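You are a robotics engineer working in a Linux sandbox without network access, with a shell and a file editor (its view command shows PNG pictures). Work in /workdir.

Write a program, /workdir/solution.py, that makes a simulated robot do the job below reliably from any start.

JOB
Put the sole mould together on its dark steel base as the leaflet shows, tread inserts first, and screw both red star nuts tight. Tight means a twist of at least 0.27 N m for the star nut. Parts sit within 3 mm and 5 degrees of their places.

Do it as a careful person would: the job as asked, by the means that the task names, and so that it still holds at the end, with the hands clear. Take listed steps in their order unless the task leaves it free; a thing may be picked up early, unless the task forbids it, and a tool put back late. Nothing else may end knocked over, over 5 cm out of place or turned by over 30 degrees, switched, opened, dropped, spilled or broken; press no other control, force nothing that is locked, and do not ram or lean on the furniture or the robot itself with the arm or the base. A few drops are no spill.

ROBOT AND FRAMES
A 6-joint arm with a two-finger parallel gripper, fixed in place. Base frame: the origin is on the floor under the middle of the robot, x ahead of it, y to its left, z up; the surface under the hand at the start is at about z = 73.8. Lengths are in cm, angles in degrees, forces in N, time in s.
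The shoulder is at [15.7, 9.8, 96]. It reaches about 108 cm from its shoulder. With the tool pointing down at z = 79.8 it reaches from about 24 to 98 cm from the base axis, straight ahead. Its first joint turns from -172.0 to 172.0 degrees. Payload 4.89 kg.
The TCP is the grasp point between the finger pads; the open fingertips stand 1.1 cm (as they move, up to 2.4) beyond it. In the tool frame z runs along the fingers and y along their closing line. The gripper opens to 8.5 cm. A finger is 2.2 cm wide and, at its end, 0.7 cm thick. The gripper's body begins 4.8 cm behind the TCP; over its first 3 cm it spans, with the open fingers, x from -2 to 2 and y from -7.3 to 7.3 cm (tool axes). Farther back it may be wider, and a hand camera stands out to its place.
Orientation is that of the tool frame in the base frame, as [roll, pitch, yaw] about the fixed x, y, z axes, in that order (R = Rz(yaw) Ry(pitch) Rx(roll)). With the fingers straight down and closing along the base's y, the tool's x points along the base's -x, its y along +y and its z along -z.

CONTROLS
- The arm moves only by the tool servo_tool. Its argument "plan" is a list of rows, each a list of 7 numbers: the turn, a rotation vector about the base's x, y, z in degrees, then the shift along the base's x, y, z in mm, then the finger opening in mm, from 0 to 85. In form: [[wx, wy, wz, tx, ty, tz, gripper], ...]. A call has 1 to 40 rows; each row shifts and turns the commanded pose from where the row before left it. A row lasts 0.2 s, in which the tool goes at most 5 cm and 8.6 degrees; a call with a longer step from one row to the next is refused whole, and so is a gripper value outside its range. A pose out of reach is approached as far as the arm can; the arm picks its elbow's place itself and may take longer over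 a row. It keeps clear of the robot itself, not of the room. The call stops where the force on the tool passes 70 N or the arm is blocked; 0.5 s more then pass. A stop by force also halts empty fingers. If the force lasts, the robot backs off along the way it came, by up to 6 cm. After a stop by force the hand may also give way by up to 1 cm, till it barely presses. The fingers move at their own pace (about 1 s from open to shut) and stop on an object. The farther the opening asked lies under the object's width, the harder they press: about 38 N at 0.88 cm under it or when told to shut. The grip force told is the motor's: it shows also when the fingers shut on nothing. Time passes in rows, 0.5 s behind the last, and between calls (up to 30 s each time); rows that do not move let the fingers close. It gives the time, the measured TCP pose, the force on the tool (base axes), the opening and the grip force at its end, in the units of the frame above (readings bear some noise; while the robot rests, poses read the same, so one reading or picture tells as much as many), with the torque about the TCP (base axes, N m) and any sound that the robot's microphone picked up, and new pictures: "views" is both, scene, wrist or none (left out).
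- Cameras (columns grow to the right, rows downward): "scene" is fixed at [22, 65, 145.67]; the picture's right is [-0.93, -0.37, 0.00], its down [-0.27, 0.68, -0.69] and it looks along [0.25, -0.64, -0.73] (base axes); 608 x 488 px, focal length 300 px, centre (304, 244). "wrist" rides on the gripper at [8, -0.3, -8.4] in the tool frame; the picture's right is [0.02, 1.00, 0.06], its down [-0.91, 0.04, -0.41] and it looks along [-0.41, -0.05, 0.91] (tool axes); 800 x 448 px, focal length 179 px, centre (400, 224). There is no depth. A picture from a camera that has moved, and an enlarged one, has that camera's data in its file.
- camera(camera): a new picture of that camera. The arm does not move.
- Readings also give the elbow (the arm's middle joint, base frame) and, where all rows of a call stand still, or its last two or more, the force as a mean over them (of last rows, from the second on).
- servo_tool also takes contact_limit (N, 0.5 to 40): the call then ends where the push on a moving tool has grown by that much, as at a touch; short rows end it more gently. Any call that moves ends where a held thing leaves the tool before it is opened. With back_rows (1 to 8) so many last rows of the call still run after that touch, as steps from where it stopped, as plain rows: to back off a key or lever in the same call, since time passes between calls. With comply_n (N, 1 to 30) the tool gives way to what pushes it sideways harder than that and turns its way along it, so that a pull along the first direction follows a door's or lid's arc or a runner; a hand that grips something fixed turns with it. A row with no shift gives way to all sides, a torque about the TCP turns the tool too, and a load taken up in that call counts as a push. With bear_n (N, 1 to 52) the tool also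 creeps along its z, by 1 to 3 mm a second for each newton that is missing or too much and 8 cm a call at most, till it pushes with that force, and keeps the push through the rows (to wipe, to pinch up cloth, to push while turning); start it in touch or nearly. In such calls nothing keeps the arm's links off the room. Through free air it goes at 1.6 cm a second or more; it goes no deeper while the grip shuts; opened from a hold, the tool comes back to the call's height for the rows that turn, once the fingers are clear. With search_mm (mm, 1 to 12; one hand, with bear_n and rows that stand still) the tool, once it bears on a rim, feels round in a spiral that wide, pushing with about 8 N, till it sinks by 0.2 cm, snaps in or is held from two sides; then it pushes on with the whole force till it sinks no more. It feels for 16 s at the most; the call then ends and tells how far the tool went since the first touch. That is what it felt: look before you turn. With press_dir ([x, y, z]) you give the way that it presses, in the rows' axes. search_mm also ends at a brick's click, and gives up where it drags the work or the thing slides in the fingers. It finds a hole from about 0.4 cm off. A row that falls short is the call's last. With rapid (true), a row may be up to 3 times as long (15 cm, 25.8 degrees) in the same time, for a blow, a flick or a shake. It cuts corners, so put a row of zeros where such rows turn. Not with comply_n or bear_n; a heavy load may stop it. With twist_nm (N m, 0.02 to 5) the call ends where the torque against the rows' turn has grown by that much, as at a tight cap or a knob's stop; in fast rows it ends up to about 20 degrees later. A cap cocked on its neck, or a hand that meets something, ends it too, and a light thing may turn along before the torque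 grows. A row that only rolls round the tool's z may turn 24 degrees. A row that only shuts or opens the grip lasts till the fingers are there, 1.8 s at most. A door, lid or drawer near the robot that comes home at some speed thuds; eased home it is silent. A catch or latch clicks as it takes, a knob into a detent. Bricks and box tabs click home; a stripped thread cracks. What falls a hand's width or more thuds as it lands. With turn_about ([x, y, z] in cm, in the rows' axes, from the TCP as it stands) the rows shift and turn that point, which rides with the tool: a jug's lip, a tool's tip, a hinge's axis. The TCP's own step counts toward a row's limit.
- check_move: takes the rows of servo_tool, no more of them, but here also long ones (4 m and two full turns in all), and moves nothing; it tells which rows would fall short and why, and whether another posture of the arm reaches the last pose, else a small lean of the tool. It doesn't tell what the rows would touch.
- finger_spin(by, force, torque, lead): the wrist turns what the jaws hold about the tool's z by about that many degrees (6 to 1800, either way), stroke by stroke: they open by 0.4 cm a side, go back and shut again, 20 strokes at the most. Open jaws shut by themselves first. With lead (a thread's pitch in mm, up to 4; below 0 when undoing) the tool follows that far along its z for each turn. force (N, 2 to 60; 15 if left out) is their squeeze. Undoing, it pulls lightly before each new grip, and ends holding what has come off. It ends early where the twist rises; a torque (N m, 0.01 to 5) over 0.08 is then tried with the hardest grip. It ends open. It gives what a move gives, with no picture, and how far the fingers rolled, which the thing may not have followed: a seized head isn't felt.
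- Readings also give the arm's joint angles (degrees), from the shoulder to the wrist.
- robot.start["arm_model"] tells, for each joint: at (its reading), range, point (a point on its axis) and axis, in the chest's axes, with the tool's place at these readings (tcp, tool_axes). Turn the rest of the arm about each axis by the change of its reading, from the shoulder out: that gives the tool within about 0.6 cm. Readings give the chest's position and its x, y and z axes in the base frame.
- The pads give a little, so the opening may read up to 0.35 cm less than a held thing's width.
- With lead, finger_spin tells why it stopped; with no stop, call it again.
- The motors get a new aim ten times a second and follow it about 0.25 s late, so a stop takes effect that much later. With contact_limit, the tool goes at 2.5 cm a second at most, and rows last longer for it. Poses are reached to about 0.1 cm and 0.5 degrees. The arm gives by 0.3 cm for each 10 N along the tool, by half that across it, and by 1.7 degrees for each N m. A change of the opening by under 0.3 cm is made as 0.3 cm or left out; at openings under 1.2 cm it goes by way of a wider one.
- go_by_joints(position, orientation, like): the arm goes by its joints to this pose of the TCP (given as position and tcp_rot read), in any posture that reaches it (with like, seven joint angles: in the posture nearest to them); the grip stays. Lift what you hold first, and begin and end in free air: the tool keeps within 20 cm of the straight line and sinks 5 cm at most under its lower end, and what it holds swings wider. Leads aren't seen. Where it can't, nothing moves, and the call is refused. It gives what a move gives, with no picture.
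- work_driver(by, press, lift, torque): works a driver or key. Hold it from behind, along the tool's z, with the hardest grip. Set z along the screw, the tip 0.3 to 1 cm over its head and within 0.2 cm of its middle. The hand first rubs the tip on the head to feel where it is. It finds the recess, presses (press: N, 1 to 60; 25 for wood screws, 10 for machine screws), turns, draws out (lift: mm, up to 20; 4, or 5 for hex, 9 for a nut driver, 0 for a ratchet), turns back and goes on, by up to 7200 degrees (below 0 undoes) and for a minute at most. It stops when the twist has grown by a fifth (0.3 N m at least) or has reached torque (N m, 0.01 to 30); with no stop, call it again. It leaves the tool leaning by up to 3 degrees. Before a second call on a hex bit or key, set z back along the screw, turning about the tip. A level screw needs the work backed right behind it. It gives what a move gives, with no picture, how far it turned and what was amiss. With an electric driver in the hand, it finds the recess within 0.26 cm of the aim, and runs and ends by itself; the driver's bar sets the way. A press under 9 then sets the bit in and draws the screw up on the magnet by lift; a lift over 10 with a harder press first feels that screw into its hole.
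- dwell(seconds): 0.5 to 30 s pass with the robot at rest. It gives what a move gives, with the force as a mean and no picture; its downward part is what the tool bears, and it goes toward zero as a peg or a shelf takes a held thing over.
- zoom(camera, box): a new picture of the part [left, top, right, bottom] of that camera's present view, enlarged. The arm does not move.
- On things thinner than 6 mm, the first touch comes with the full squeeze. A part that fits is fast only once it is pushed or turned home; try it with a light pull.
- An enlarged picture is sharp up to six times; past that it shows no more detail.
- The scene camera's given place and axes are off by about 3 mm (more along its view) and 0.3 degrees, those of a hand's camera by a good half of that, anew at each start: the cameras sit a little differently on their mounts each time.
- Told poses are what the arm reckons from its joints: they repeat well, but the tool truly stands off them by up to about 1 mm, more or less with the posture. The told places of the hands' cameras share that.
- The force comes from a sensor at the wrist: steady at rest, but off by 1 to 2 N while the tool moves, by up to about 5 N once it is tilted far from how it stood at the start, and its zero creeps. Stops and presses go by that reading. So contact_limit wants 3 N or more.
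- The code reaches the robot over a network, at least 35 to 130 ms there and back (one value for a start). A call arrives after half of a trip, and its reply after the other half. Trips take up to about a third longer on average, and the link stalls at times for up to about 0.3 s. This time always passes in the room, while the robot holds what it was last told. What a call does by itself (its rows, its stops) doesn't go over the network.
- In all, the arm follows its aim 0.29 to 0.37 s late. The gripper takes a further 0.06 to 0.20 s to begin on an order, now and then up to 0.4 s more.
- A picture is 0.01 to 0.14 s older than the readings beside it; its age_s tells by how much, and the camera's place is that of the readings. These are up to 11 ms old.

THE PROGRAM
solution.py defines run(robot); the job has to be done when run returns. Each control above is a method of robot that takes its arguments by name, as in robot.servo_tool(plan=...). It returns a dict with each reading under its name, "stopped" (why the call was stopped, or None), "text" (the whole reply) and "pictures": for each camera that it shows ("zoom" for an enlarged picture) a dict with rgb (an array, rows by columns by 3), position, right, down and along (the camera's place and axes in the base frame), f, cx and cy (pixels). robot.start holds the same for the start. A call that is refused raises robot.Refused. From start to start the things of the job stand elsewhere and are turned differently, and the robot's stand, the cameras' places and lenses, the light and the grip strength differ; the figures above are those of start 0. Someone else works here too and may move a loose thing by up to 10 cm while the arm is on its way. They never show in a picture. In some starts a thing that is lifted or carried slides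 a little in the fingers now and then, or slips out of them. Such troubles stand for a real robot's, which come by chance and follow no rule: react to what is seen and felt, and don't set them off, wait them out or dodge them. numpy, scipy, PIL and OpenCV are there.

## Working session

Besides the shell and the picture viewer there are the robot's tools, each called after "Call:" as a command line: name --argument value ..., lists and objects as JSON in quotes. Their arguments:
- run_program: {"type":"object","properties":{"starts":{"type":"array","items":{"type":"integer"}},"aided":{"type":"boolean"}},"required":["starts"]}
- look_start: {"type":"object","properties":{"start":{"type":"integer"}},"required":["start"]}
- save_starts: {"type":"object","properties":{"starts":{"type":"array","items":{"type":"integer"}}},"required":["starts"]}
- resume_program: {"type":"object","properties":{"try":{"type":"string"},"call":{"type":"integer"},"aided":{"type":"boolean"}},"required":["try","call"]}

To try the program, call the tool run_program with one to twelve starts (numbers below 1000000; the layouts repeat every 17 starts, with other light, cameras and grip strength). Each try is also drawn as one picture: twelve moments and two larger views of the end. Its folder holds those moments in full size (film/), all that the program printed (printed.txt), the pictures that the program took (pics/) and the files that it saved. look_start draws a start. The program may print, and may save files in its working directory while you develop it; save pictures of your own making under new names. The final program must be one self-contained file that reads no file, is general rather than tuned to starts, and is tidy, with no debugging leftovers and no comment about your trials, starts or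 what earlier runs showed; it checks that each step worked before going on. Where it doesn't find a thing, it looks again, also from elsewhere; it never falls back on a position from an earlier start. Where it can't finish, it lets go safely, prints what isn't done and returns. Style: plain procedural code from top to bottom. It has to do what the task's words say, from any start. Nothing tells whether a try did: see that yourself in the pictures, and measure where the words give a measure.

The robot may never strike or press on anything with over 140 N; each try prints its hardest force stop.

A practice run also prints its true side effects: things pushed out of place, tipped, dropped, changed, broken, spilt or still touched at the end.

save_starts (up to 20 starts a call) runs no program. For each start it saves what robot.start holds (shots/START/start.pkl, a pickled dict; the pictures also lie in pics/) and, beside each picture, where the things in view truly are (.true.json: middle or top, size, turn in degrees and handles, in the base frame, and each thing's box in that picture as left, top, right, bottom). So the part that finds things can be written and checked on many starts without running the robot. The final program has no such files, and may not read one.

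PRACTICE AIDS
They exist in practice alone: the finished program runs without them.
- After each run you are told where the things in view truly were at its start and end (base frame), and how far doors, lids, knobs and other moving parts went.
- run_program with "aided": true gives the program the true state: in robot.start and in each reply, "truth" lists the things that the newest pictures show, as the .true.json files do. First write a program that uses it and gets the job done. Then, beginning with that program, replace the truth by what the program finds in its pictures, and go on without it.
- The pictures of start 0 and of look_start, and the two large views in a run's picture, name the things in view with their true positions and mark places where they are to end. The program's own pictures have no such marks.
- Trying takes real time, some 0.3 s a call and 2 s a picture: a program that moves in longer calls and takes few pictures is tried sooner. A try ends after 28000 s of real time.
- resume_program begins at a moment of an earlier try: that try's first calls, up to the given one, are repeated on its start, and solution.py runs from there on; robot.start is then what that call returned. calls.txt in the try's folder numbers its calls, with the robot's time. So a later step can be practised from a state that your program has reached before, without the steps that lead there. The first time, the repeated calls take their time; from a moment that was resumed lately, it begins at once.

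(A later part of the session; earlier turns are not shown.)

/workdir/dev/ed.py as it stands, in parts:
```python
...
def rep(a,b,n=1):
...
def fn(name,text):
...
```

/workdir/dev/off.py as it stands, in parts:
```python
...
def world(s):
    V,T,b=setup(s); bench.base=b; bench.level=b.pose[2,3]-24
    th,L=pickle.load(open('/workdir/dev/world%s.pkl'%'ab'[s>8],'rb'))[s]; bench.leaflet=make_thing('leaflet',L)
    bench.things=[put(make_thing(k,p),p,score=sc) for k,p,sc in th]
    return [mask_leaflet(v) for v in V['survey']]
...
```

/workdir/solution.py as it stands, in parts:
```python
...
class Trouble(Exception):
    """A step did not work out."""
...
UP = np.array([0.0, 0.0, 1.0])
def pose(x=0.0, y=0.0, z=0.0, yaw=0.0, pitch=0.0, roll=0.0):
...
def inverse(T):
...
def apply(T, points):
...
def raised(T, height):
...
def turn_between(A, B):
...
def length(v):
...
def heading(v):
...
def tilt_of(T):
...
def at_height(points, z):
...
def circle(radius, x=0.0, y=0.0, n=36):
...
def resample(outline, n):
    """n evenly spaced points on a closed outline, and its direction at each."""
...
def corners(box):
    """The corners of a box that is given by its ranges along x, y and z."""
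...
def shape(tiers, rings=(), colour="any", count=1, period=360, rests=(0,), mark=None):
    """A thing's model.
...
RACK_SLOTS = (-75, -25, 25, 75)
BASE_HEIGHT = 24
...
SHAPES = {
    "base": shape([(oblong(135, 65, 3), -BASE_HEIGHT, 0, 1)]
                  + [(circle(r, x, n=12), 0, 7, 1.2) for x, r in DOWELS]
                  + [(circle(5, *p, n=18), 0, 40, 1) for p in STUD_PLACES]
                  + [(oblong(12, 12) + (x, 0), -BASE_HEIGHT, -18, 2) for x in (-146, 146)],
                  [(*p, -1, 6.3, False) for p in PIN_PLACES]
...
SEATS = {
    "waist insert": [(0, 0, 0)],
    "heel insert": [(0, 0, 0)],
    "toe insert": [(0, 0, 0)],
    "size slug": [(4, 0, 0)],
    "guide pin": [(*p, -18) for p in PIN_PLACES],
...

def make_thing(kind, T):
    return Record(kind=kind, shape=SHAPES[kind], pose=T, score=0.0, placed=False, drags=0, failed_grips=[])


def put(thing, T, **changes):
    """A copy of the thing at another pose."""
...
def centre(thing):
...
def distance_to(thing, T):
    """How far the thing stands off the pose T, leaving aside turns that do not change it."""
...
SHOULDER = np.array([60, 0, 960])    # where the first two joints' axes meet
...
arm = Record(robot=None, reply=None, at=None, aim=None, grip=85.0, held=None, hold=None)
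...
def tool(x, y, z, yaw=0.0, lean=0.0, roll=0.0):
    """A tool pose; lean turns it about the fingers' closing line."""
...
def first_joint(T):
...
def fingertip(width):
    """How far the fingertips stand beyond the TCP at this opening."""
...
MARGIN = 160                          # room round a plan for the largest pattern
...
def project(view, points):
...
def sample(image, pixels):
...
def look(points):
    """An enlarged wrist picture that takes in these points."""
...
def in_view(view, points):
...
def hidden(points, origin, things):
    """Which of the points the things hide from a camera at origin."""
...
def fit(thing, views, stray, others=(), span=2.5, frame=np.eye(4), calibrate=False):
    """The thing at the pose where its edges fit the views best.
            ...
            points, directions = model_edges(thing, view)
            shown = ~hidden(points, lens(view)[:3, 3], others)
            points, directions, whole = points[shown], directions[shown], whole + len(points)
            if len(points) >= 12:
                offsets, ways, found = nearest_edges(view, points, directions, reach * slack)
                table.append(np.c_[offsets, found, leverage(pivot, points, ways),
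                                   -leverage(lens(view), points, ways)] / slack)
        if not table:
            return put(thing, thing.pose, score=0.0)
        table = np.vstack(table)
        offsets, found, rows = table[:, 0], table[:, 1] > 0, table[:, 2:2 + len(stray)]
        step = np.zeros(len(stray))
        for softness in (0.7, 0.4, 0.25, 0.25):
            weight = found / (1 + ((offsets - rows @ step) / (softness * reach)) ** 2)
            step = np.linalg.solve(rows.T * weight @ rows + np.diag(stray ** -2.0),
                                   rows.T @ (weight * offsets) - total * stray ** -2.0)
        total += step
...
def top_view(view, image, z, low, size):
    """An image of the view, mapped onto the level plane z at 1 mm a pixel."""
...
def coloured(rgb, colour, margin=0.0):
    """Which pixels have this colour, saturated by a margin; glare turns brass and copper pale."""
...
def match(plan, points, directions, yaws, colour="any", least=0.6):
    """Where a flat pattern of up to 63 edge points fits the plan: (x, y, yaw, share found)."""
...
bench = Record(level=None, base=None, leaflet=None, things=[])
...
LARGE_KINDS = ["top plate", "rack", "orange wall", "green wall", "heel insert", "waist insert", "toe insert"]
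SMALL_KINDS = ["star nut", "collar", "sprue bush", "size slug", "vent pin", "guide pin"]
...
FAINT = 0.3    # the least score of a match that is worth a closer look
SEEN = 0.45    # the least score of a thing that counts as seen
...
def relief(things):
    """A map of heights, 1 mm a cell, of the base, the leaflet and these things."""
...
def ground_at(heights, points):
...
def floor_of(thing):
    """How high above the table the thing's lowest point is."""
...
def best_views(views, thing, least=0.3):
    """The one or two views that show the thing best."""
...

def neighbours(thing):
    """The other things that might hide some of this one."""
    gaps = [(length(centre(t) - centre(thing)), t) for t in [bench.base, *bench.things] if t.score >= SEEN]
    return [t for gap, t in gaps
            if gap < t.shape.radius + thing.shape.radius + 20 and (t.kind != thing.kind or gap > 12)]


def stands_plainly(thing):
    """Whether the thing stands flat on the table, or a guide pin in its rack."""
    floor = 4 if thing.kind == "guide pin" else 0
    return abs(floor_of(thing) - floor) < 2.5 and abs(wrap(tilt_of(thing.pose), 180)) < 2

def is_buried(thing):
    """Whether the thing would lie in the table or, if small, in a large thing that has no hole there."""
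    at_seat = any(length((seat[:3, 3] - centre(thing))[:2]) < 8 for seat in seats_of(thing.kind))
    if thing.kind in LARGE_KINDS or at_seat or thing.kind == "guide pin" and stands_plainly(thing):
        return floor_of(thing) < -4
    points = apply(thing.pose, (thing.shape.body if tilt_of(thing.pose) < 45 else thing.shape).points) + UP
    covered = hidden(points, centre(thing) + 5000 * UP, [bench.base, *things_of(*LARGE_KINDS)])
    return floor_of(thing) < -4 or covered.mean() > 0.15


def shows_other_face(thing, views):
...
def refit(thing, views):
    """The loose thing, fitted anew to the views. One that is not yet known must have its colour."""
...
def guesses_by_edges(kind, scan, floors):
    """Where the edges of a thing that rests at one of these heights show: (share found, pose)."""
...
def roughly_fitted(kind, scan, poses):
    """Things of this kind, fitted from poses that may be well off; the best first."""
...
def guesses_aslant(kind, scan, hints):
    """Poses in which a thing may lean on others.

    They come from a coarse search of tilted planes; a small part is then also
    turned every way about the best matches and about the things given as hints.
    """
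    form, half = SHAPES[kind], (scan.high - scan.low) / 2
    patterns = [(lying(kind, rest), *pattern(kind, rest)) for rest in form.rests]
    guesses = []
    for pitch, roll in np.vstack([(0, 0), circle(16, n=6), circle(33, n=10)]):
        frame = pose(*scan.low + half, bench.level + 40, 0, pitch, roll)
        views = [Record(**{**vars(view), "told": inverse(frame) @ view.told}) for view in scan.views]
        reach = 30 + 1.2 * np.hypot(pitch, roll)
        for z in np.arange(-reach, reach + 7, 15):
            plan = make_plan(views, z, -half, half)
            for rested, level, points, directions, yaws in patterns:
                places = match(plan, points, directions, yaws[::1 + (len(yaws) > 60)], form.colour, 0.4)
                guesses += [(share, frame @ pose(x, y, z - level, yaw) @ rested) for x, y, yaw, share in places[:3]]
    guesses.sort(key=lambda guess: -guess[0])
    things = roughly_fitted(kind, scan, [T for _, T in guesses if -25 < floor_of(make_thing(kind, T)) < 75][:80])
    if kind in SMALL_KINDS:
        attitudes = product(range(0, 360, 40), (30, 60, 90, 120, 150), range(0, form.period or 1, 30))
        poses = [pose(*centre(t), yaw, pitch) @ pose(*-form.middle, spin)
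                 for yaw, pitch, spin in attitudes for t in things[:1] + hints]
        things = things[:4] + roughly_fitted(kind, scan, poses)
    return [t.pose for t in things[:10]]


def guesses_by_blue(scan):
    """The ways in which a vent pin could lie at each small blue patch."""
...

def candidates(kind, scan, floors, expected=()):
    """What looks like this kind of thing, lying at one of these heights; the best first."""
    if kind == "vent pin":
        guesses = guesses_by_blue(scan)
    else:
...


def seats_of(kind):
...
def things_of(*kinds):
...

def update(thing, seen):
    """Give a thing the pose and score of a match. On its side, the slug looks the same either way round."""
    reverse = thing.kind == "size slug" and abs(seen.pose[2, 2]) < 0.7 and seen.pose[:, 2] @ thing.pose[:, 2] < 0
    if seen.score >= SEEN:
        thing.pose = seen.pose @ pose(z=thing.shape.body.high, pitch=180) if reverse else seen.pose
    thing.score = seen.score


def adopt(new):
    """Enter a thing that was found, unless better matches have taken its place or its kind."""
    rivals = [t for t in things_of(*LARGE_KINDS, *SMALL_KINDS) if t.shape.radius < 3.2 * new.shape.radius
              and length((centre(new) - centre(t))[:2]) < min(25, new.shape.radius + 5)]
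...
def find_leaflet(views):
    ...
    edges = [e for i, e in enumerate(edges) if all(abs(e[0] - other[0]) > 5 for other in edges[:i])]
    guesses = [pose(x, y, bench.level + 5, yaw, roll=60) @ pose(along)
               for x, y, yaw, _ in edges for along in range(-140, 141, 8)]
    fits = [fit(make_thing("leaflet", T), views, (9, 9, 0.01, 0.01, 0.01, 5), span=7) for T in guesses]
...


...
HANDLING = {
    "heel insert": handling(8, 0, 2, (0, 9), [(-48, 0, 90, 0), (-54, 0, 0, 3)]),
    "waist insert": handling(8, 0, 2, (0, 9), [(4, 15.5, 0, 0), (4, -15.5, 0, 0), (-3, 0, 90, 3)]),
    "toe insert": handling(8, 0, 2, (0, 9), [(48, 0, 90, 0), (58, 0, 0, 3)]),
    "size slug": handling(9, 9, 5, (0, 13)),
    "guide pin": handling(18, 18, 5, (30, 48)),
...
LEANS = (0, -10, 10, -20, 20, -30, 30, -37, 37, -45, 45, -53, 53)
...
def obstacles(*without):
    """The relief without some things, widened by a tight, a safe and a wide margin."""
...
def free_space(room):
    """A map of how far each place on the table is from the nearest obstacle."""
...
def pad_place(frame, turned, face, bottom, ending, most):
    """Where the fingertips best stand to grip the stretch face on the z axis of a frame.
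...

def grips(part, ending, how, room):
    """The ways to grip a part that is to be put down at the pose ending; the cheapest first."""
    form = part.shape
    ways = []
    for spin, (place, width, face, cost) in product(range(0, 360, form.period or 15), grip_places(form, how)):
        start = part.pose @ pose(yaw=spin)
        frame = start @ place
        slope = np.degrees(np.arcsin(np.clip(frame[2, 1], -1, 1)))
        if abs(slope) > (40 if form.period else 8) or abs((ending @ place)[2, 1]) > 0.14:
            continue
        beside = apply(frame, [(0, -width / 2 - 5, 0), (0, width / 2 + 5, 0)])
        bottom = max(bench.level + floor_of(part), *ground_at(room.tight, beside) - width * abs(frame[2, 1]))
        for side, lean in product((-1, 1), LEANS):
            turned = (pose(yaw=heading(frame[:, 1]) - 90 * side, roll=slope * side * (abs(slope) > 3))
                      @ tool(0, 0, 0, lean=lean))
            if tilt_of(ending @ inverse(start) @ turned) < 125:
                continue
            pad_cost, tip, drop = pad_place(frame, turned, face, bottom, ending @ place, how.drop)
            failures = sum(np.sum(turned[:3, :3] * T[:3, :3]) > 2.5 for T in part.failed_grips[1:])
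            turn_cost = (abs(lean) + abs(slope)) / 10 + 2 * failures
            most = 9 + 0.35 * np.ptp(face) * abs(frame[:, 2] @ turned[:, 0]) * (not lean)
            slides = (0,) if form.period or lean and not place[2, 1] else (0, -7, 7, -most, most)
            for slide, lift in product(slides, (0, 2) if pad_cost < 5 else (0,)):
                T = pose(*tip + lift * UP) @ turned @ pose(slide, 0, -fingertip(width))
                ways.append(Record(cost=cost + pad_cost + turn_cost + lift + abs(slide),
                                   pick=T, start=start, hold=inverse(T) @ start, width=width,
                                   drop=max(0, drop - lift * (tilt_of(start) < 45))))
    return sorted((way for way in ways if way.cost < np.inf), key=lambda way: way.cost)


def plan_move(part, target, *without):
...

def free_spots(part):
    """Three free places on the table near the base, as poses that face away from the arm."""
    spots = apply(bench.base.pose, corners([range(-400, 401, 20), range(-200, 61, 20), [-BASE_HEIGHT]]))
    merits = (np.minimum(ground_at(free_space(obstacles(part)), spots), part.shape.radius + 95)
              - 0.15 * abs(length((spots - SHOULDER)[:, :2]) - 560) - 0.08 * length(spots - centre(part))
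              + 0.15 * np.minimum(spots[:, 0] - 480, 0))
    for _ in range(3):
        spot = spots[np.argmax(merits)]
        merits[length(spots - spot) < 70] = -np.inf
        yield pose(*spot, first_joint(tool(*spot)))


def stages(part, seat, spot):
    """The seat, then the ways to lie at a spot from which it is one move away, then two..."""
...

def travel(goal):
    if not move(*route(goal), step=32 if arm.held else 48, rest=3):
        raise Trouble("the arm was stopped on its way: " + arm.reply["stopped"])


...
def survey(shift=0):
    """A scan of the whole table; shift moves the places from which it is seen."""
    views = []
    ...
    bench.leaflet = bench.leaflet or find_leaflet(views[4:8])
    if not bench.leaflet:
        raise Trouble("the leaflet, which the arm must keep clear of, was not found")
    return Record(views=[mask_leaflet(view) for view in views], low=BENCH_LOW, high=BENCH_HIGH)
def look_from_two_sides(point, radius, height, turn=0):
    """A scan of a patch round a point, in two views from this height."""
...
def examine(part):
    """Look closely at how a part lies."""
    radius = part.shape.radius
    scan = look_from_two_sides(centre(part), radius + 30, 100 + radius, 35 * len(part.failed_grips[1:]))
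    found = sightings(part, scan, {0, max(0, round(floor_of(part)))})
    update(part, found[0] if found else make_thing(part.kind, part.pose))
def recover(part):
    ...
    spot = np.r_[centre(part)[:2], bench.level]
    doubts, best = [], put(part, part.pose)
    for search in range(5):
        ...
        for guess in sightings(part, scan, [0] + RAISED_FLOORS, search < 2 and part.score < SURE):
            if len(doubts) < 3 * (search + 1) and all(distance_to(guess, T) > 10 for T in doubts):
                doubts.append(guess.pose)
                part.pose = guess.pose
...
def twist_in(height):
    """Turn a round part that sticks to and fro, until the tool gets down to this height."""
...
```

```bash
cd /workdir; ./lg.sh 030_start62 "^drag green" 5;  ./lg.sh 031_start63 "^drag green" 5; awk 'length>100 {print FNR": "$0}' solution.py
```

```text
196:                           [(-16, 0, 8.7, 4.7, True), (4, 0, 8.7, 8.7, True), (24, 0, 8.7, 3.5, True)],
210:     "guide pin": shape([(circle(6), 2.5, 50, 2.5), (circle(3.6), 0, 2.5, 0)], [(0, 0, 50, 3.5, False)],
232:     return Record(kind=kind, shape=SHAPES[kind], pose=T, score=0.0, placed=False, drags=0, failed_grips=[])
327:     rows = [np.r_[turn_between(A, B), (B - A)[:3, 3], arm.grip].tolist() for A, B in zip(aims, aims[1:])]
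562:         thing.score = np.sum(found & (abs(offsets - rows @ step) < 0.5)) / max(len(found), 0.45 * whole)
593:         take = (cv2.erode(top_view(view, view.free, z, low, size), None) == 255) & (distance < nearest)
596:         slope = cv2.Sobel(flat, cv2.CV_32F, 1, 0)[take] + 1j * cv2.Sobel(flat, cv2.CV_32F, 0, 1)[take]
603:         edges = np.pad(cv2.dilate((strength * agreement + 0.5).astype(np.uint8), np.ones((2, 2))), MARGIN)
613:     allowed = cv2.dilate(coloured(plan.rgb[1::2, 1::2], colour).astype(np.uint8), None, iterations=5)
628:         places.append((*plan.low + (2 * column - 0.5, 2 * row - 0.5), best_yaw[row, column], shares.max()))
638: LARGE_KINDS = ["top plate", "rack", "orange wall", "green wall", "heel insert", "waist insert", "toe insert"]
696:     edges = [resample(outline, int(n)) for outline, n in zip(outlines, 63 * weights / weights.sum())]
698:     yaws = np.arange(0, 360 if rest % 180 else form.period or 1, np.clip(90 / length(points).max(), 0.8, 10))
719:     rgb = np.vstack([sample(view.rgb, project(view, points))[in_view(view, points)] for view in views])
726:     gaps = [(length(centre(t) - centre(thing)), t) for t in [bench.base, *bench.things] if t.score >= SEEN]
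728:             if gap < t.shape.radius + thing.shape.radius + 20 and (t.kind != thing.kind or gap > 12)]
738:     """Whether the thing would lie in the table or, if small, in a large thing that has no hole there."""
742:     points = apply(thing.pose, (thing.shape.body if tilt_of(thing.pose) < 45 else thing.shape).points) + UP
757:             patch = sample(view.rgb, project(view, points).reshape(len(steps), -1)).astype(np.float32)
779:     ground = relief([t for t in things_of(*LARGE_KINDS) if t.shape.radius > 0.8 * form.radius and t.kind != kind])
816:         views = [Record(**{**vars(view), "told": inverse(frame) @ view.told}) for view in scan.views]
821:                 places = match(plan, points, directions, yaws[::1 + (len(yaws) > 60)], form.colour, 0.4)
822:                 guesses += [(share, frame @ pose(x, y, z - level, yaw) @ rested) for x, y, yaw, share in places[:3]]
824:     things = roughly_fitted(kind, scan, [T for _, T in guesses if -25 < floor_of(make_thing(kind, T)) < 75][:80])
826:         attitudes = product(range(0, 360, 40), (30, 60, 90, 120, 150), range(0, form.period or 1, 30))
869:         guesses += [(0.95, rack.pose @ pose(x, 0, 4)) for rack in things_of("rack") for x in RACK_SLOTS]
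876:         thing.score -= 0.7 * (1 - share) + 0.05 * strayed + 0.3 * (behind or is_buried(thing)) + 0.08 * (tilt_of(T) > 1)
877:         if kind in SMALL_KINDS and floor_of(guess) > 5 and len(best_views(scan.views, thing, 0.9)) < 2:
898:     """Give a thing the pose and score of a match. On its side, the slug looks the same either way round."""
899:     reverse = thing.kind == "size slug" and abs(seen.pose[2, 2]) < 0.7 and seen.pose[:, 2] @ thing.pose[:, 2] < 0
907:     rivals = [t for t in things_of(*LARGE_KINDS, *SMALL_KINDS) if t.shape.radius < 3.2 * new.shape.radius
948:     fits = [fit(make_thing("leaflet", T), views, (9, 9, 0.01, 0.01, 0.01, 5), span=7) for T in guesses]
978:     "orange wall": handling(32, 9, 6, (0, 14), [(-15, 40, 90, 0), (-45, 40, 90, 5), (40, 40, 90, 5)]),
979:     "green wall": handling(32, 9, 6, (0, 14), [(-4, -40, 90, 0), (-45, -40, 90, 5), (27, -40, 90, 3)]),
986: FLAT_KINDS = ("heel insert", "waist insert", "toe insert", "orange wall", "green wall", "top plate", "collar")
1072:         places.append((place @ pose(y=(across.min() + across.max()) / 2), np.ptp(across), how.face, cost))
1078:             places.append((place @ pose(y=(across.min() + across.max()) / 2), np.ptp(across), (-end, end), cost))
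1086:     for spin, (place, width, face, cost) in product(range(0, 360, form.period or 15), grip_places(form, how)):
1093:         bottom = max(bench.level + floor_of(part), *ground_at(room.tight, beside) - width * abs(frame[2, 1]))
1095:             turned = (pose(yaw=heading(frame[:, 1]) - 90 * side, roll=slope * side * (abs(slope) > 3))
1151:     spots = apply(bench.base.pose, corners([range(-400, 401, 20), range(-200, 61, 20), [-BASE_HEIGHT]]))
1153:               - 0.15 * abs(length((spots - SHOULDER)[:, :2]) - 560) - 0.08 * length(spots - centre(part))
1182:     tools = [tool(*centre(part)[:2], points[:, 2].max(), yaw, lean) @ pose(11 * np.sign(lean), 0, -fingertip(0))
1283:     for bearing, radius in ((48, 430), (42, 770), (15, 770), (-15, 770), (-42, 770), (-48, 430), (0, 410)):
1284:         radial = pose(*SHOULDER[:2], bench.level, bearing + 7 * shift) @ pose(radius + 35 * abs(shift))
1291:             views.append(look(apply(radial, at_height(circle(1, n=4) * (125, 290) + (ahead, 0), 0))))
1303:         spot = pose(*point, bearing) @ pose(50) @ pose(yaw=turn) @ pose(0, side * 0.45 * height, height)
1319:     poses = [raised(seat, z) for seat in seats_of(kind) for z in range(0, HANDLING[kind].depth + 4, 4)]
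1335:     scan = look_from_two_sides(centre(part), radius + 30, 100 + radius, 35 * len(part.failed_grips[1:]))
1346:             scan = look_from_two_sides(spot, part.shape.radius + 115 + 90 * search, 230 + 50 * search, 60 * search)
1529:     guesses = [put(part, goal @ pose(yaw=yaw)) for yaw in range(0, 60 if part.kind == "star nut" else 1, 10)]
1544:         if not (part_way_in and (way.target.screwed or twist_in(arm.at[2, 3] - z + max(1, way.drop)))):
1572:     """Make one move that brings the part nearer to its seat (None: aside), or that clears its way."""
1709:         parts = [kind for kind in HANDLING if sum(t.placed for t in things_of(kind)) < SHAPES[kind].count]
```

```bash
cd /workdir; grep -A4 "^drag green" runs/03*/log.txt | sed 's/  */ /g' | cut -c1-150 | head -8; cp -r src src_before_tidy; cd dev; cat > e.py <<'E'
from ed import *
rep('''                          [(-16, 0, 8.7, 4.7, True), (4, 0, 8.7, 8.7, True), (24, 0, 8.7, 3.5, True)],
                          "brass", rests=(0, 90, 180)),''','''                          [(x, 0, 8.7, r, True) for x, r in ((-16, 4.7), (4, 8.7), (24, 3.5))],
                          "brass", rests=(0, 90, 180)),''')
rep('''(circle(3.6), 0, 2.5, 0)], [(0, 0, 50, 3.5, False)],
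                       "steel",''','''(circle(3.6), 0, 2.5, 0)],
                       [(0, 0, 50, 3.5, False)], "steel",''')
fn('make_thing','''def make_thing(kind, T):
    """A thing at a pose. Its score, from 0 to 1, tells how well it was last seen there."""
    return Record(kind=kind, shape=SHAPES[kind], pose=T, score=0.0, placed=False,
                  drags=0, failed_grips=[])
''')
rep('''    rows = [np.r_[turn_between(A, B), (B - A)[:3, 3], arm.grip].tolist() for A, B in zip(aims, aims[1:])]
''','''    rows = [np.r_[turn_between(A, B), (B - A)[:3, 3], arm.grip].tolist()
            for A, B in zip(aims, aims[1:])]
''')
rep('''        thing.score = np.sum(found & (abs(offsets - rows @ step) < 0.5)) / max(len(found), 0.45 * whole)
''','''        matched = found & (abs(offsets - rows @ step) < 0.5)
        thing.score = matched.sum() / max(len(matched), 0.45 * whole)
''')
rep('''        take = (cv2.erode(top_view(view, view.free, z, low, size), None) == 255) & (distance < nearest)
''','''        free = cv2.erode(top_view(view, view.free, z, low, size), None) == 255
        take = free & (distance < nearest)
''')
rep('''        slope = cv2.Sobel(flat, cv2.CV_32F, 1, 0)[take] + 1j * cv2.Sobel(flat, cv2.CV_32F, 0, 1)[take]
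        field[take] = (slope ** 2).sum(1) / (8 * view.grain) ** 2
''','''        dx, dy = (cv2.Sobel(flat, cv2.CV_32F, *order)[take] for order in ((1, 0), (0, 1)))
        field[take] = ((dx + 1j * dy) ** 2).sum(1) / (8 * view.grain) ** 2
''')
rep('''        edges = np.pad(cv2.dilate((strength * agreement + 0.5).astype(np.uint8), np.ones((2, 2))), MARGIN)
''','''        edges = cv2.dilate((strength * agreement + 0.5).astype(np.uint8), np.ones((2, 2)))
        edges = np.pad(edges, MARGIN)
''')
rep('''    allowed = cv2.dilate(coloured(plan.rgb[1::2, 1::2], colour).astype(np.uint8), None, iterations=5)
''','''    allowed = coloured(plan.rgb[1::2, 1::2], colour).astype(np.uint8)
    allowed = cv2.dilate(allowed, None, iterations=5)
''')
rep('''        places.append((*plan.low + (2 * column - 0.5, 2 * row - 0.5), best_yaw[row, column], shares.max()))
''','''        x, y = plan.low + (2 * column - 0.5, 2 * row - 0.5)
        places.append((x, y, best_yaw[row, column], shares.max()))
''')
rep('''"green wall", "heel insert", "waist insert", "toe insert"]
''','''"green wall",
               "heel insert", "waist insert", "toe insert"]
''')
rep('''    edges = [resample(outline, int(n)) for outline, n in zip(outlines, 63 * weights / weights.sum())]
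    points, directions = map(np.vstack, zip(*edges))
    yaws = np.arange(0, 360 if rest % 180 else form.period or 1, np.clip(90 / length(points).max(), 0.8, 10))
''','''    edges = map(resample, outlines, (63 * weights / weights.sum()).astype(int))
    points, directions = map(np.vstack, zip(*edges))
    step = np.clip(90 / length(points).max(), 0.8, 10)
    yaws = np.arange(0, 360 if rest % 180 else form.period or 1, step)
''')
rep('''    rgb = np.vstack([sample(view.rgb, project(view, points))[in_view(view, points)] for view in views])
''','''    rgb = np.vstack([sample(view.rgb, project(view, points))[in_view(view, points)]
                     for view in views])
''')
fn('neighbours','''def neighbours(thing):
    """The other things that might hide some of this one."""
    near = []
    for other in [bench.base, *bench.things]:
        gap = length(centre(other) - centre(thing))
        itself = other.kind == thing.kind and gap <= 12
        if other.score >= SEEN and gap < other.shape.radius + thing.shape.radius + 20:
            near += [] if itself else [other]
    return near
''')
fn('is_buried','''def is_buried(thing):
    """Whether the thing would lie inside the table or, if it is small, inside a large thing."""
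    at_seat = any(length((seat[:3, 3] - centre(thing))[:2]) < 8 for seat in seats_of(thing.kind))
    if thing.kind in LARGE_KINDS or at_seat or thing.kind == "guide pin" and stands_plainly(thing):
        return floor_of(thing) < -4
    points = thing.shape.body.points if tilt_of(thing.pose) < 45 else thing.shape.points
    covered = hidden(apply(thing.pose, points) + UP, centre(thing) + 5000 * UP,
                     [bench.base, *things_of(*LARGE_KINDS)])
    return floor_of(thing) < -4 or covered.mean() > 0.15
''')
rep('''            patch = sample(view.rgb, project(view, points).reshape(len(steps), -1)).astype(np.float32)
''','''            pixels = project(view, points).reshape(len(steps), -1)
            patch = sample(view.rgb, pixels).astype(np.float32)
''')
rep('''    ground = relief([t for t in things_of(*LARGE_KINDS) if t.shape.radius > 0.8 * form.radius and t.kind != kind])
''','''    ground = relief([t for t in things_of(*LARGE_KINDS)
                     if t.shape.radius > 0.8 * form.radius and t.kind != kind])
''')
rep('''        views = [Record(**{**vars(view), "told": inverse(frame) @ view.told}) for view in scan.views]
''','''        views = [changed(view, told=inverse(frame) @ view.told) for view in scan.views]
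''')
fn('put','''def changed(record, **changes):
    return Record(**{**vars(record), **changes})


def put(thing, T):
    """A copy of the thing at another pose."""
    return changed(thing, pose=T)
''')
rep('put(thing, thing.pose, score=0.0)','changed(thing, score=0.0)',2)
rep('''                places = match(plan, points, directions, yaws[::1 + (len(yaws) > 60)], form.colour, 0.4)
                guesses += [(share, frame @ pose(x, y, z - level, yaw) @ rested) for x, y, yaw, share in places[:3]]
''','''                yaws = yaws[::2] if len(yaws) > 60 else yaws
                for x, y, yaw, share in match(plan, points, directions, yaws, form.colour, 0.4)[:3]:
                    guesses.append((share, frame @ pose(x, y, z - level, yaw) @ rested))
''')
rep('''    things = roughly_fitted(kind, scan, [T for _, T in guesses if -25 < floor_of(make_thing(kind, T)) < 75][:80])
''','''    poses = [T for _, T in guesses if -25 < floor_of(make_thing(kind, T)) < 75]
    things = roughly_fitted(kind, scan, poses[:80])
''')
rep('(30, 60, 90, 120, 150), range(0, form.period or 1, 30))','range(30, 180, 30), range(0, form.period or 1, 30))')
fn('candidates','''def doubt(thing, guess, views):
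    """What speaks against a thing that was fitted from a guess, as a loss of score."""
    behind_leaflet = apply(pose(roll=60) @ inverse(bench.leaflet.pose), centre(thing))[1] > 190
    loss = 0.05 * max(0, abs(floor_of(thing) - floor_of(guess)) - 1.5)
    if tilt_of(guess.pose) > 1:
        loss += 0.08
    if behind_leaflet or is_buried(thing):
        loss += 0.3
    if thing.kind in SMALL_KINDS and floor_of(guess) > 5 and len(best_views(views, thing, 0.9)) < 2:
        loss += 0.25    # in a single view, a hole may pass for a round part
    return loss


def candidates(kind, scan, floors, expected=()):
    """What looks like this kind of thing, lying at one of these heights; the best first."""
    if kind == "vent pin":
        guesses = guesses_by_blue(scan)
    else:
        guesses = guesses_by_edges(kind, scan, floors)
    if kind == "guide pin":
        for rack, x in product(things_of("rack"), RACK_SLOTS):
            guesses.append((0.95, rack.pose @ pose(x, 0, 4)))
    found = []
    for share, T in guesses + [(1, T) for T in expected]:
        guess = make_thing(kind, T)
        thing = refit(guess, best_views(scan.views, guess))
        thing.score -= 0.7 * (1 - share) + doubt(thing, guess, scan.views)
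        if thing.score >= FAINT:
            found.append(thing)
    return sorted(found, key=lambda thing: -thing.score)
''')
fn('update','''def update(thing, seen):
    """Give a thing the pose and the score of a match.

    On its side the slug looks the same either way round, so it keeps its direction.
    """
    T = seen.pose
    if thing.kind == "size slug" and abs(T[2, 2]) < 0.7 and T[:, 2] @ thing.pose[:, 2] < 0:
        T = T @ pose(z=thing.shape.body.high, pitch=180)
    thing.pose = T if seen.score >= SEEN else thing.pose
    thing.score = seen.score
''')
rep('''    rivals = [t for t in things_of(*LARGE_KINDS, *SMALL_KINDS) if t.shape.radius < 3.2 * new.shape.radius
''','''    rivals = [t for t in things_of(*LARGE_KINDS, *SMALL_KINDS)
              if t.shape.radius < 3.2 * new.shape.radius
''')
rep('''    guesses = [pose(x, y, bench.level + 5, yaw, roll=60) @ pose(along)
''','''    guesses = [make_thing("leaflet", pose(x, y, bench.level + 5, yaw, roll=60) @ pose(along))
''')
rep('''    fits = [fit(make_thing("leaflet", T), views, (9, 9, 0.01, 0.01, 0.01, 5), span=7) for T in guesses]
    return max(fits, key=lambda leaflet: leaflet.score, default=None)
''','''    fits = [fit(guess, views, (9, 9, 0.01, 0.01, 0.01, 5), span=7) for guess in guesses]
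    return max((t for t in fits if t.score >= FAINT), key=lambda t: t.score, default=None)
''')
rep('''(0, 14), [(-15, 40, 90, 0),''','''(0, 14),
                            [(-15, 40, 90, 0),''')
rep('''(0, 14), [(-4, -40, 90, 0),''','''(0, 14),
                           [(-4, -40, 90, 0),''')
rep('''"toe insert", "orange wall", "green wall", "top plate", "collar")''','''"toe insert",
              "orange wall", "green wall", "top plate", "collar")''')
fn('grip_places','''def grip_place(frame, points, face, cost):
    """A place where the fingers close on these points along a frame's y, within the heights face."""
    across = apply(inverse(frame), points)[:, 1]
    return Record(frame=frame @ pose(y=(across.min() + across.max()) / 2),
                  width=np.ptp(across), face=face, cost=cost)


def grip_places(form, how):
    """The places at which a part can be gripped."""
    tier = next(t for t in form.tiers if t.low <= np.mean(how.face) <= t.high)
    places = []
    for x, y, line, cost in how.places:
        frame = pose(x, y, 0, line - 90)
        at_pads = abs(apply(inverse(frame), tier.points)[:, 0]) <= 11
        places.append(grip_place(frame, tier.points[at_pads], how.face, cost))
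    if form.period <= 60:
        for turn in np.arange(-67.5, 68, 22.5):    # from end to end, or cornerwise
            frame = pose(0, 0, form.points[:, 2].max() / 2, 90, roll=-90) @ pose(yaw=turn)
            end, cost = (2, 8) if turn else (max(4, round(form.tiers[-1].outline.max())), 6)
            places.append(grip_place(frame, form.points, (-end, end), cost))
    return places
'''.replace('A place where the fingers close on these points along a frame\'s y, within the heights face.','A place where the fingers close on points along a frame\'s y, within the heights face.'))
fn('grips','''def grips(part, ending, how, room):
    """The ways to grip a part that is to be put down at the pose ending; the cheapest first."""
    form = part.shape
    ways = []
    for yaw, place in product(range(0, 360, form.period or 15), grip_places(form, how)):
        start, width = part.pose @ pose(yaw=yaw), place.width
        frame, end_frame = start @ place.frame, ending @ place.frame
        slope = np.degrees(np.arcsin(np.clip(frame[2, 1], -1, 1)))
        if abs(slope) > (40 if form.period else 8) or abs(end_frame[2, 1]) > 0.14:
            continue
        beside = ground_at(room.tight, apply(frame, np.outer((-1, 1), (0, width / 2 + 5, 0))))
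        bottom = max(bench.level + floor_of(part), beside.max() - width * abs(frame[2, 1]))
        for side, lean in product((-1, 1), LEANS):
            roll = side * slope if abs(slope) > 3 else 0
            turned = pose(yaw=heading(frame[:, 1]) - 90 * side, roll=roll) @ tool(0, 0, 0, 0, lean)
            if tilt_of(ending @ inverse(start) @ turned) < 125:
                continue
            pad_cost, tip, drop = pad_place(frame, turned, place.face, bottom, end_frame, how.drop)
            repeats = sum(np.sum(turned[:3, :3] * T[:3, :3]) > 2.5 for T in part.failed_grips[1:])
            cost = place.cost + pad_cost + (abs(lean) + abs(slope)) / 10 + 2 * repeats
            most = 9 if lean else 9 + 0.35 * np.ptp(place.face) * abs(frame[:, 2] @ turned[:, 0])
            centred = form.period or lean and not place.frame[2, 1]
            slides = (0,) if centred else (0, -7, 7, -most, most)
            for slide, lift in product(slides, (0, 2) if pad_cost < 5 else (0,)):
                T = pose(*tip + lift * UP) @ turned @ pose(slide, 0, -fingertip(width))
                ways.append(Record(cost=cost + lift + abs(slide), pick=T, start=start,
                                   hold=inverse(T) @ start, width=width,
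                                   drop=max(0, drop - lift * (tilt_of(start) < 45))))
    return sorted((way for way in ways if way.cost < np.inf), key=lambda way: way.cost)
''')
fn('free_spots','''def free_spots(part):
    """Three free places on the table near the base, as poses that face away from the arm."""
    grid = corners([range(-400, 401, 20), range(-200, 61, 20), [-BASE_HEIGHT]])
    spots = apply(bench.base.pose, grid)
    merits = (np.minimum(ground_at(free_space(obstacles(part)), spots), part.shape.radius + 95)
              - 0.15 * abs(length((spots - SHOULDER)[:, :2]) - 560)
              - 0.08 * length(spots - centre(part))
              + 0.15 * np.minimum(spots[:, 0] - 480, 0))
    for _ in range(3):
        spot = spots[np.argmax(merits)]
        merits[length(spots - spot) < 70] = -np.inf
        yield pose(*spot, first_joint(tool(*spot)))
''')
rep('''    tools = [tool(*centre(part)[:2], points[:, 2].max(), yaw, lean) @ pose(11 * np.sign(lean), 0, -fingertip(0))
''','''    top = np.r_[centre(part)[:2], points[:, 2].max()]
    tools = [tool(*top, yaw, lean) @ pose(11 * np.sign(lean), 0, -fingertip(0))
''')
rep('''def travel(goal):
''','''STATIONS = [(48, 430), (42, 770), (15, 770), (-15, 770), (-42, 770), (-48, 430), (0, 410)]


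def travel(goal):
''')
rep('''    """A scan of the whole table; shift moves the places from which it is seen."""''','''    """A scan of the whole table from the stations (bearing, radius); shift moves these a little."""''')
rep('''    for bearing, radius in ((48, 430), (42, 770), (15, 770), (-15, 770), (-42, 770), (-48, 430), (0, 410)):
        radial = pose(*SHOULDER[:2], bench.level, bearing + 7 * shift) @ pose(radius + 35 * abs(shift))
''','''    for bearing, radius in np.add(STATIONS, (7 * shift, 35 * abs(shift))):
        radial = pose(*SHOULDER[:2], bench.level, bearing) @ pose(radius)
''')
rep('''            views.append(look(apply(radial, at_height(circle(1, n=4) * (125, 290) + (ahead, 0), 0))))
''','''            patch = circle(1, n=4) * (125, 290) + (ahead, 0)
            views.append(look(apply(radial, at_height(patch, 0))))
''')
rep('''    if not bench.leaflet:
        raise Trouble("the leaflet,''','''    if not bench.leaflet and not shift:
        return survey(1)
    if not bench.leaflet:
        raise Trouble("the leaflet,''')
rep('''        spot = pose(*point, bearing) @ pose(50) @ pose(yaw=turn) @ pose(0, side * 0.45 * height, height)
''','''        spot = pose(*point, bearing) @ pose(50, yaw=turn) @ pose(0, side * 0.45 * height, height)
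''')
rep('''    poses = [raised(seat, z) for seat in seats_of(kind) for z in range(0, HANDLING[kind].depth + 4, 4)]
''','''    heights = range(0, HANDLING[kind].depth + 4, 4)
    poses = [raised(seat, height) for seat, height in product(seats_of(kind), heights)]
''')
rep('''    radius = part.shape.radius
    scan = look_from_two_sides(centre(part), radius + 30, 100 + radius, 35 * len(part.failed_grips[1:]))
''','''    radius, turn = part.shape.radius, 35 * len(part.failed_grips[1:])
    scan = look_from_two_sides(centre(part), radius + 30, 100 + radius, turn)
''')
rep('''            scan = look_from_two_sides(spot, part.shape.radius + 115 + 90 * search, 230 + 50 * search, 60 * search)
''','''            radius = part.shape.radius + 115 + 90 * search
            scan = look_from_two_sides(spot, radius, height=230 + 50 * search, turn=60 * search)
''')
rep('doubts, best = [], put','checked, best = [], put')
rep('''            if len(doubts) < 3 * (search + 1) and all(distance_to(guess, T) > 10 for T in doubts):
                doubts.append''','''            if len(checked) < 3 * (search + 1) and all(distance_to(guess, T) > 10 for T in checked):
                checked.append''')
rep('''    guesses = [put(part, goal @ pose(yaw=yaw)) for yaw in range(0, 60 if part.kind == "star nut" else 1, 10)]
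''','''    yaws = range(0, 60, 10) if part.kind == "star nut" else [0]
    guesses = [put(part, goal @ pose(yaw=yaw)) for yaw in yaws]
''')
rep('''        if not (part_way_in and (way.target.screwed or twist_in(arm.at[2, 3] - z + max(1, way.drop)))):
''','''        end = arm.at[2, 3] - z + max(1, way.drop)
        if not (part_way_in and (way.target.screwed or twist_in(end))):
''')
rep('''"""Make one move that brings the part nearer to its seat (None: aside), or that clears its way."""''','''"""Make one move that brings the part nearer to its seat (None: aside), or clears its way."""''')
rep('''        parts = [kind for kind in HANDLING if sum(t.placed for t in things_of(kind)) < SHAPES[kind].count]
''','''        parts = [kind for kind in SEATS
                 if sum(t.placed for t in things_of(kind)) < SHAPES[kind].count]
''')
rep('''@ pose(*-form.middle, spin)
                 for yaw, pitch, spin in attitudes''','''@ pose(*-form.middle, twist)
                 for yaw, pitch, twist in attitudes''')
E
python e.py; sed -i 's/put(make_thing(k,p),p,score=sc)/changed(make_thing(k,p),score=sc)/; s/put(make_thing(.base.,B),B,score=1)/changed(make_thing("base",B),score=1)/' off.py; cd ..; python build.py final; awk 'length>100 {print FNR": "$0}' solution.py; grep -n -B3 -A2 "^# ------" solution.py | head -90
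```

```text
runs/030_start60/log.txt:drag green wall t 394.8 calls 236 [ 843.9 -504.72 743.81] [ 849.08 -509.07 775.83 -40. -10. -0. ] [-17.5 30.31 0. ]
runs/030_start60/log.txt- close look 0.82 [ 0.52 -0.06 -0.2 ] [-0. 0.01 0.16]
runs/030_start60/log.txt- touched False [ 0.49 0.32 -8.03] [0.6, -0.2, 0.5]
runs/030_start60/log.txt- scan c252 [ 844.42 -504.79] r 220
runs/030_start60/log.txt- scan c256 [ 892.15 -541.5 ] r 135
--
runs/030_start60/log.txt:drag green wall t 427.7 calls 256 [ 892.12 -541.58 743.37] [ 890.43 -540.17 776.2 -40. -30. -0. ] [-45. 53.62 0. ]
runs/030_start60/log.txt- close look 0.84 [-0.41 0.13 0.64] [-0.01 -0. -0.1 ]
19-    """A step did not work out."""
20-
21-
22:# ---------------------------------------------------------------- geometry
23-
24-UP = np.array([0.0, 0.0, 1.0])
--
107-    return np.array(list(product(*box)), float)
108-
109-
110:# ---------------------------------------------------------------- the things
111-
112-def shape(tiers, rings=(), colour="any", count=1, period=360, rests=(0,), mark=None):
--
261-    return tier.mask[cell[..., 1].astype(int), cell[..., 0].astype(int)] > 0
262-
263-
264:# ---------------------------------------------------------------- the arm
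265-
266-SHOULDER = np.array([60, 0, 960])    # where the first two joints' axes meet
--
390-             ((-20, 20), (half + 2, half / 2 + 52), (-78, tip - 52))]
391-    return boxes + [(x, (-y[1], -y[0]), z) for x, y, z in boxes]
392-
393:# ---------------------------------------------------------------- seeing
394-
395-eye = Record(mount=None, f=None, size=None, error=np.eye(4))
--
642-    return places
643-
644-
645:# ---------------------------------------------------------------- finding things
646-
647-bench = Record(level=None, base=None, leaflet=None, things=[])
--
997-    return view
998-
999-
1000:# ---------------------------------------------------------------- planning
1001-
1002-def handling(depth, floor, drop, face, places=((0, 0, 90, 0),), hover=0):
--
1287-    return min(routes, key=lambda r: r[0])[1]
1288-
1289-
1290:# ---------------------------------------------------------------- looking around
1291-
1292-STATIONS = [(48, 430), (42, 770), (15, 770), (-15, 770), (-42, 770), (-48, 430), (0, 410)]
--
1435-    return min(loose, key=lambda t: length(centre(t) - seat[:3, 3]))
1436-
1437-
1438:# ---------------------------------------------------------------- handling parts
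1439-
1440-PITCH = 1.5      # of the studs' thread
--
1728-    raise Trouble("the star nuts do not come tight")
1729-
1730-
1731:# ---------------------------------------------------------------- the job
1732-
1733-TREAD = ("waist insert", "heel insert", "toe insert", "size slug")
```

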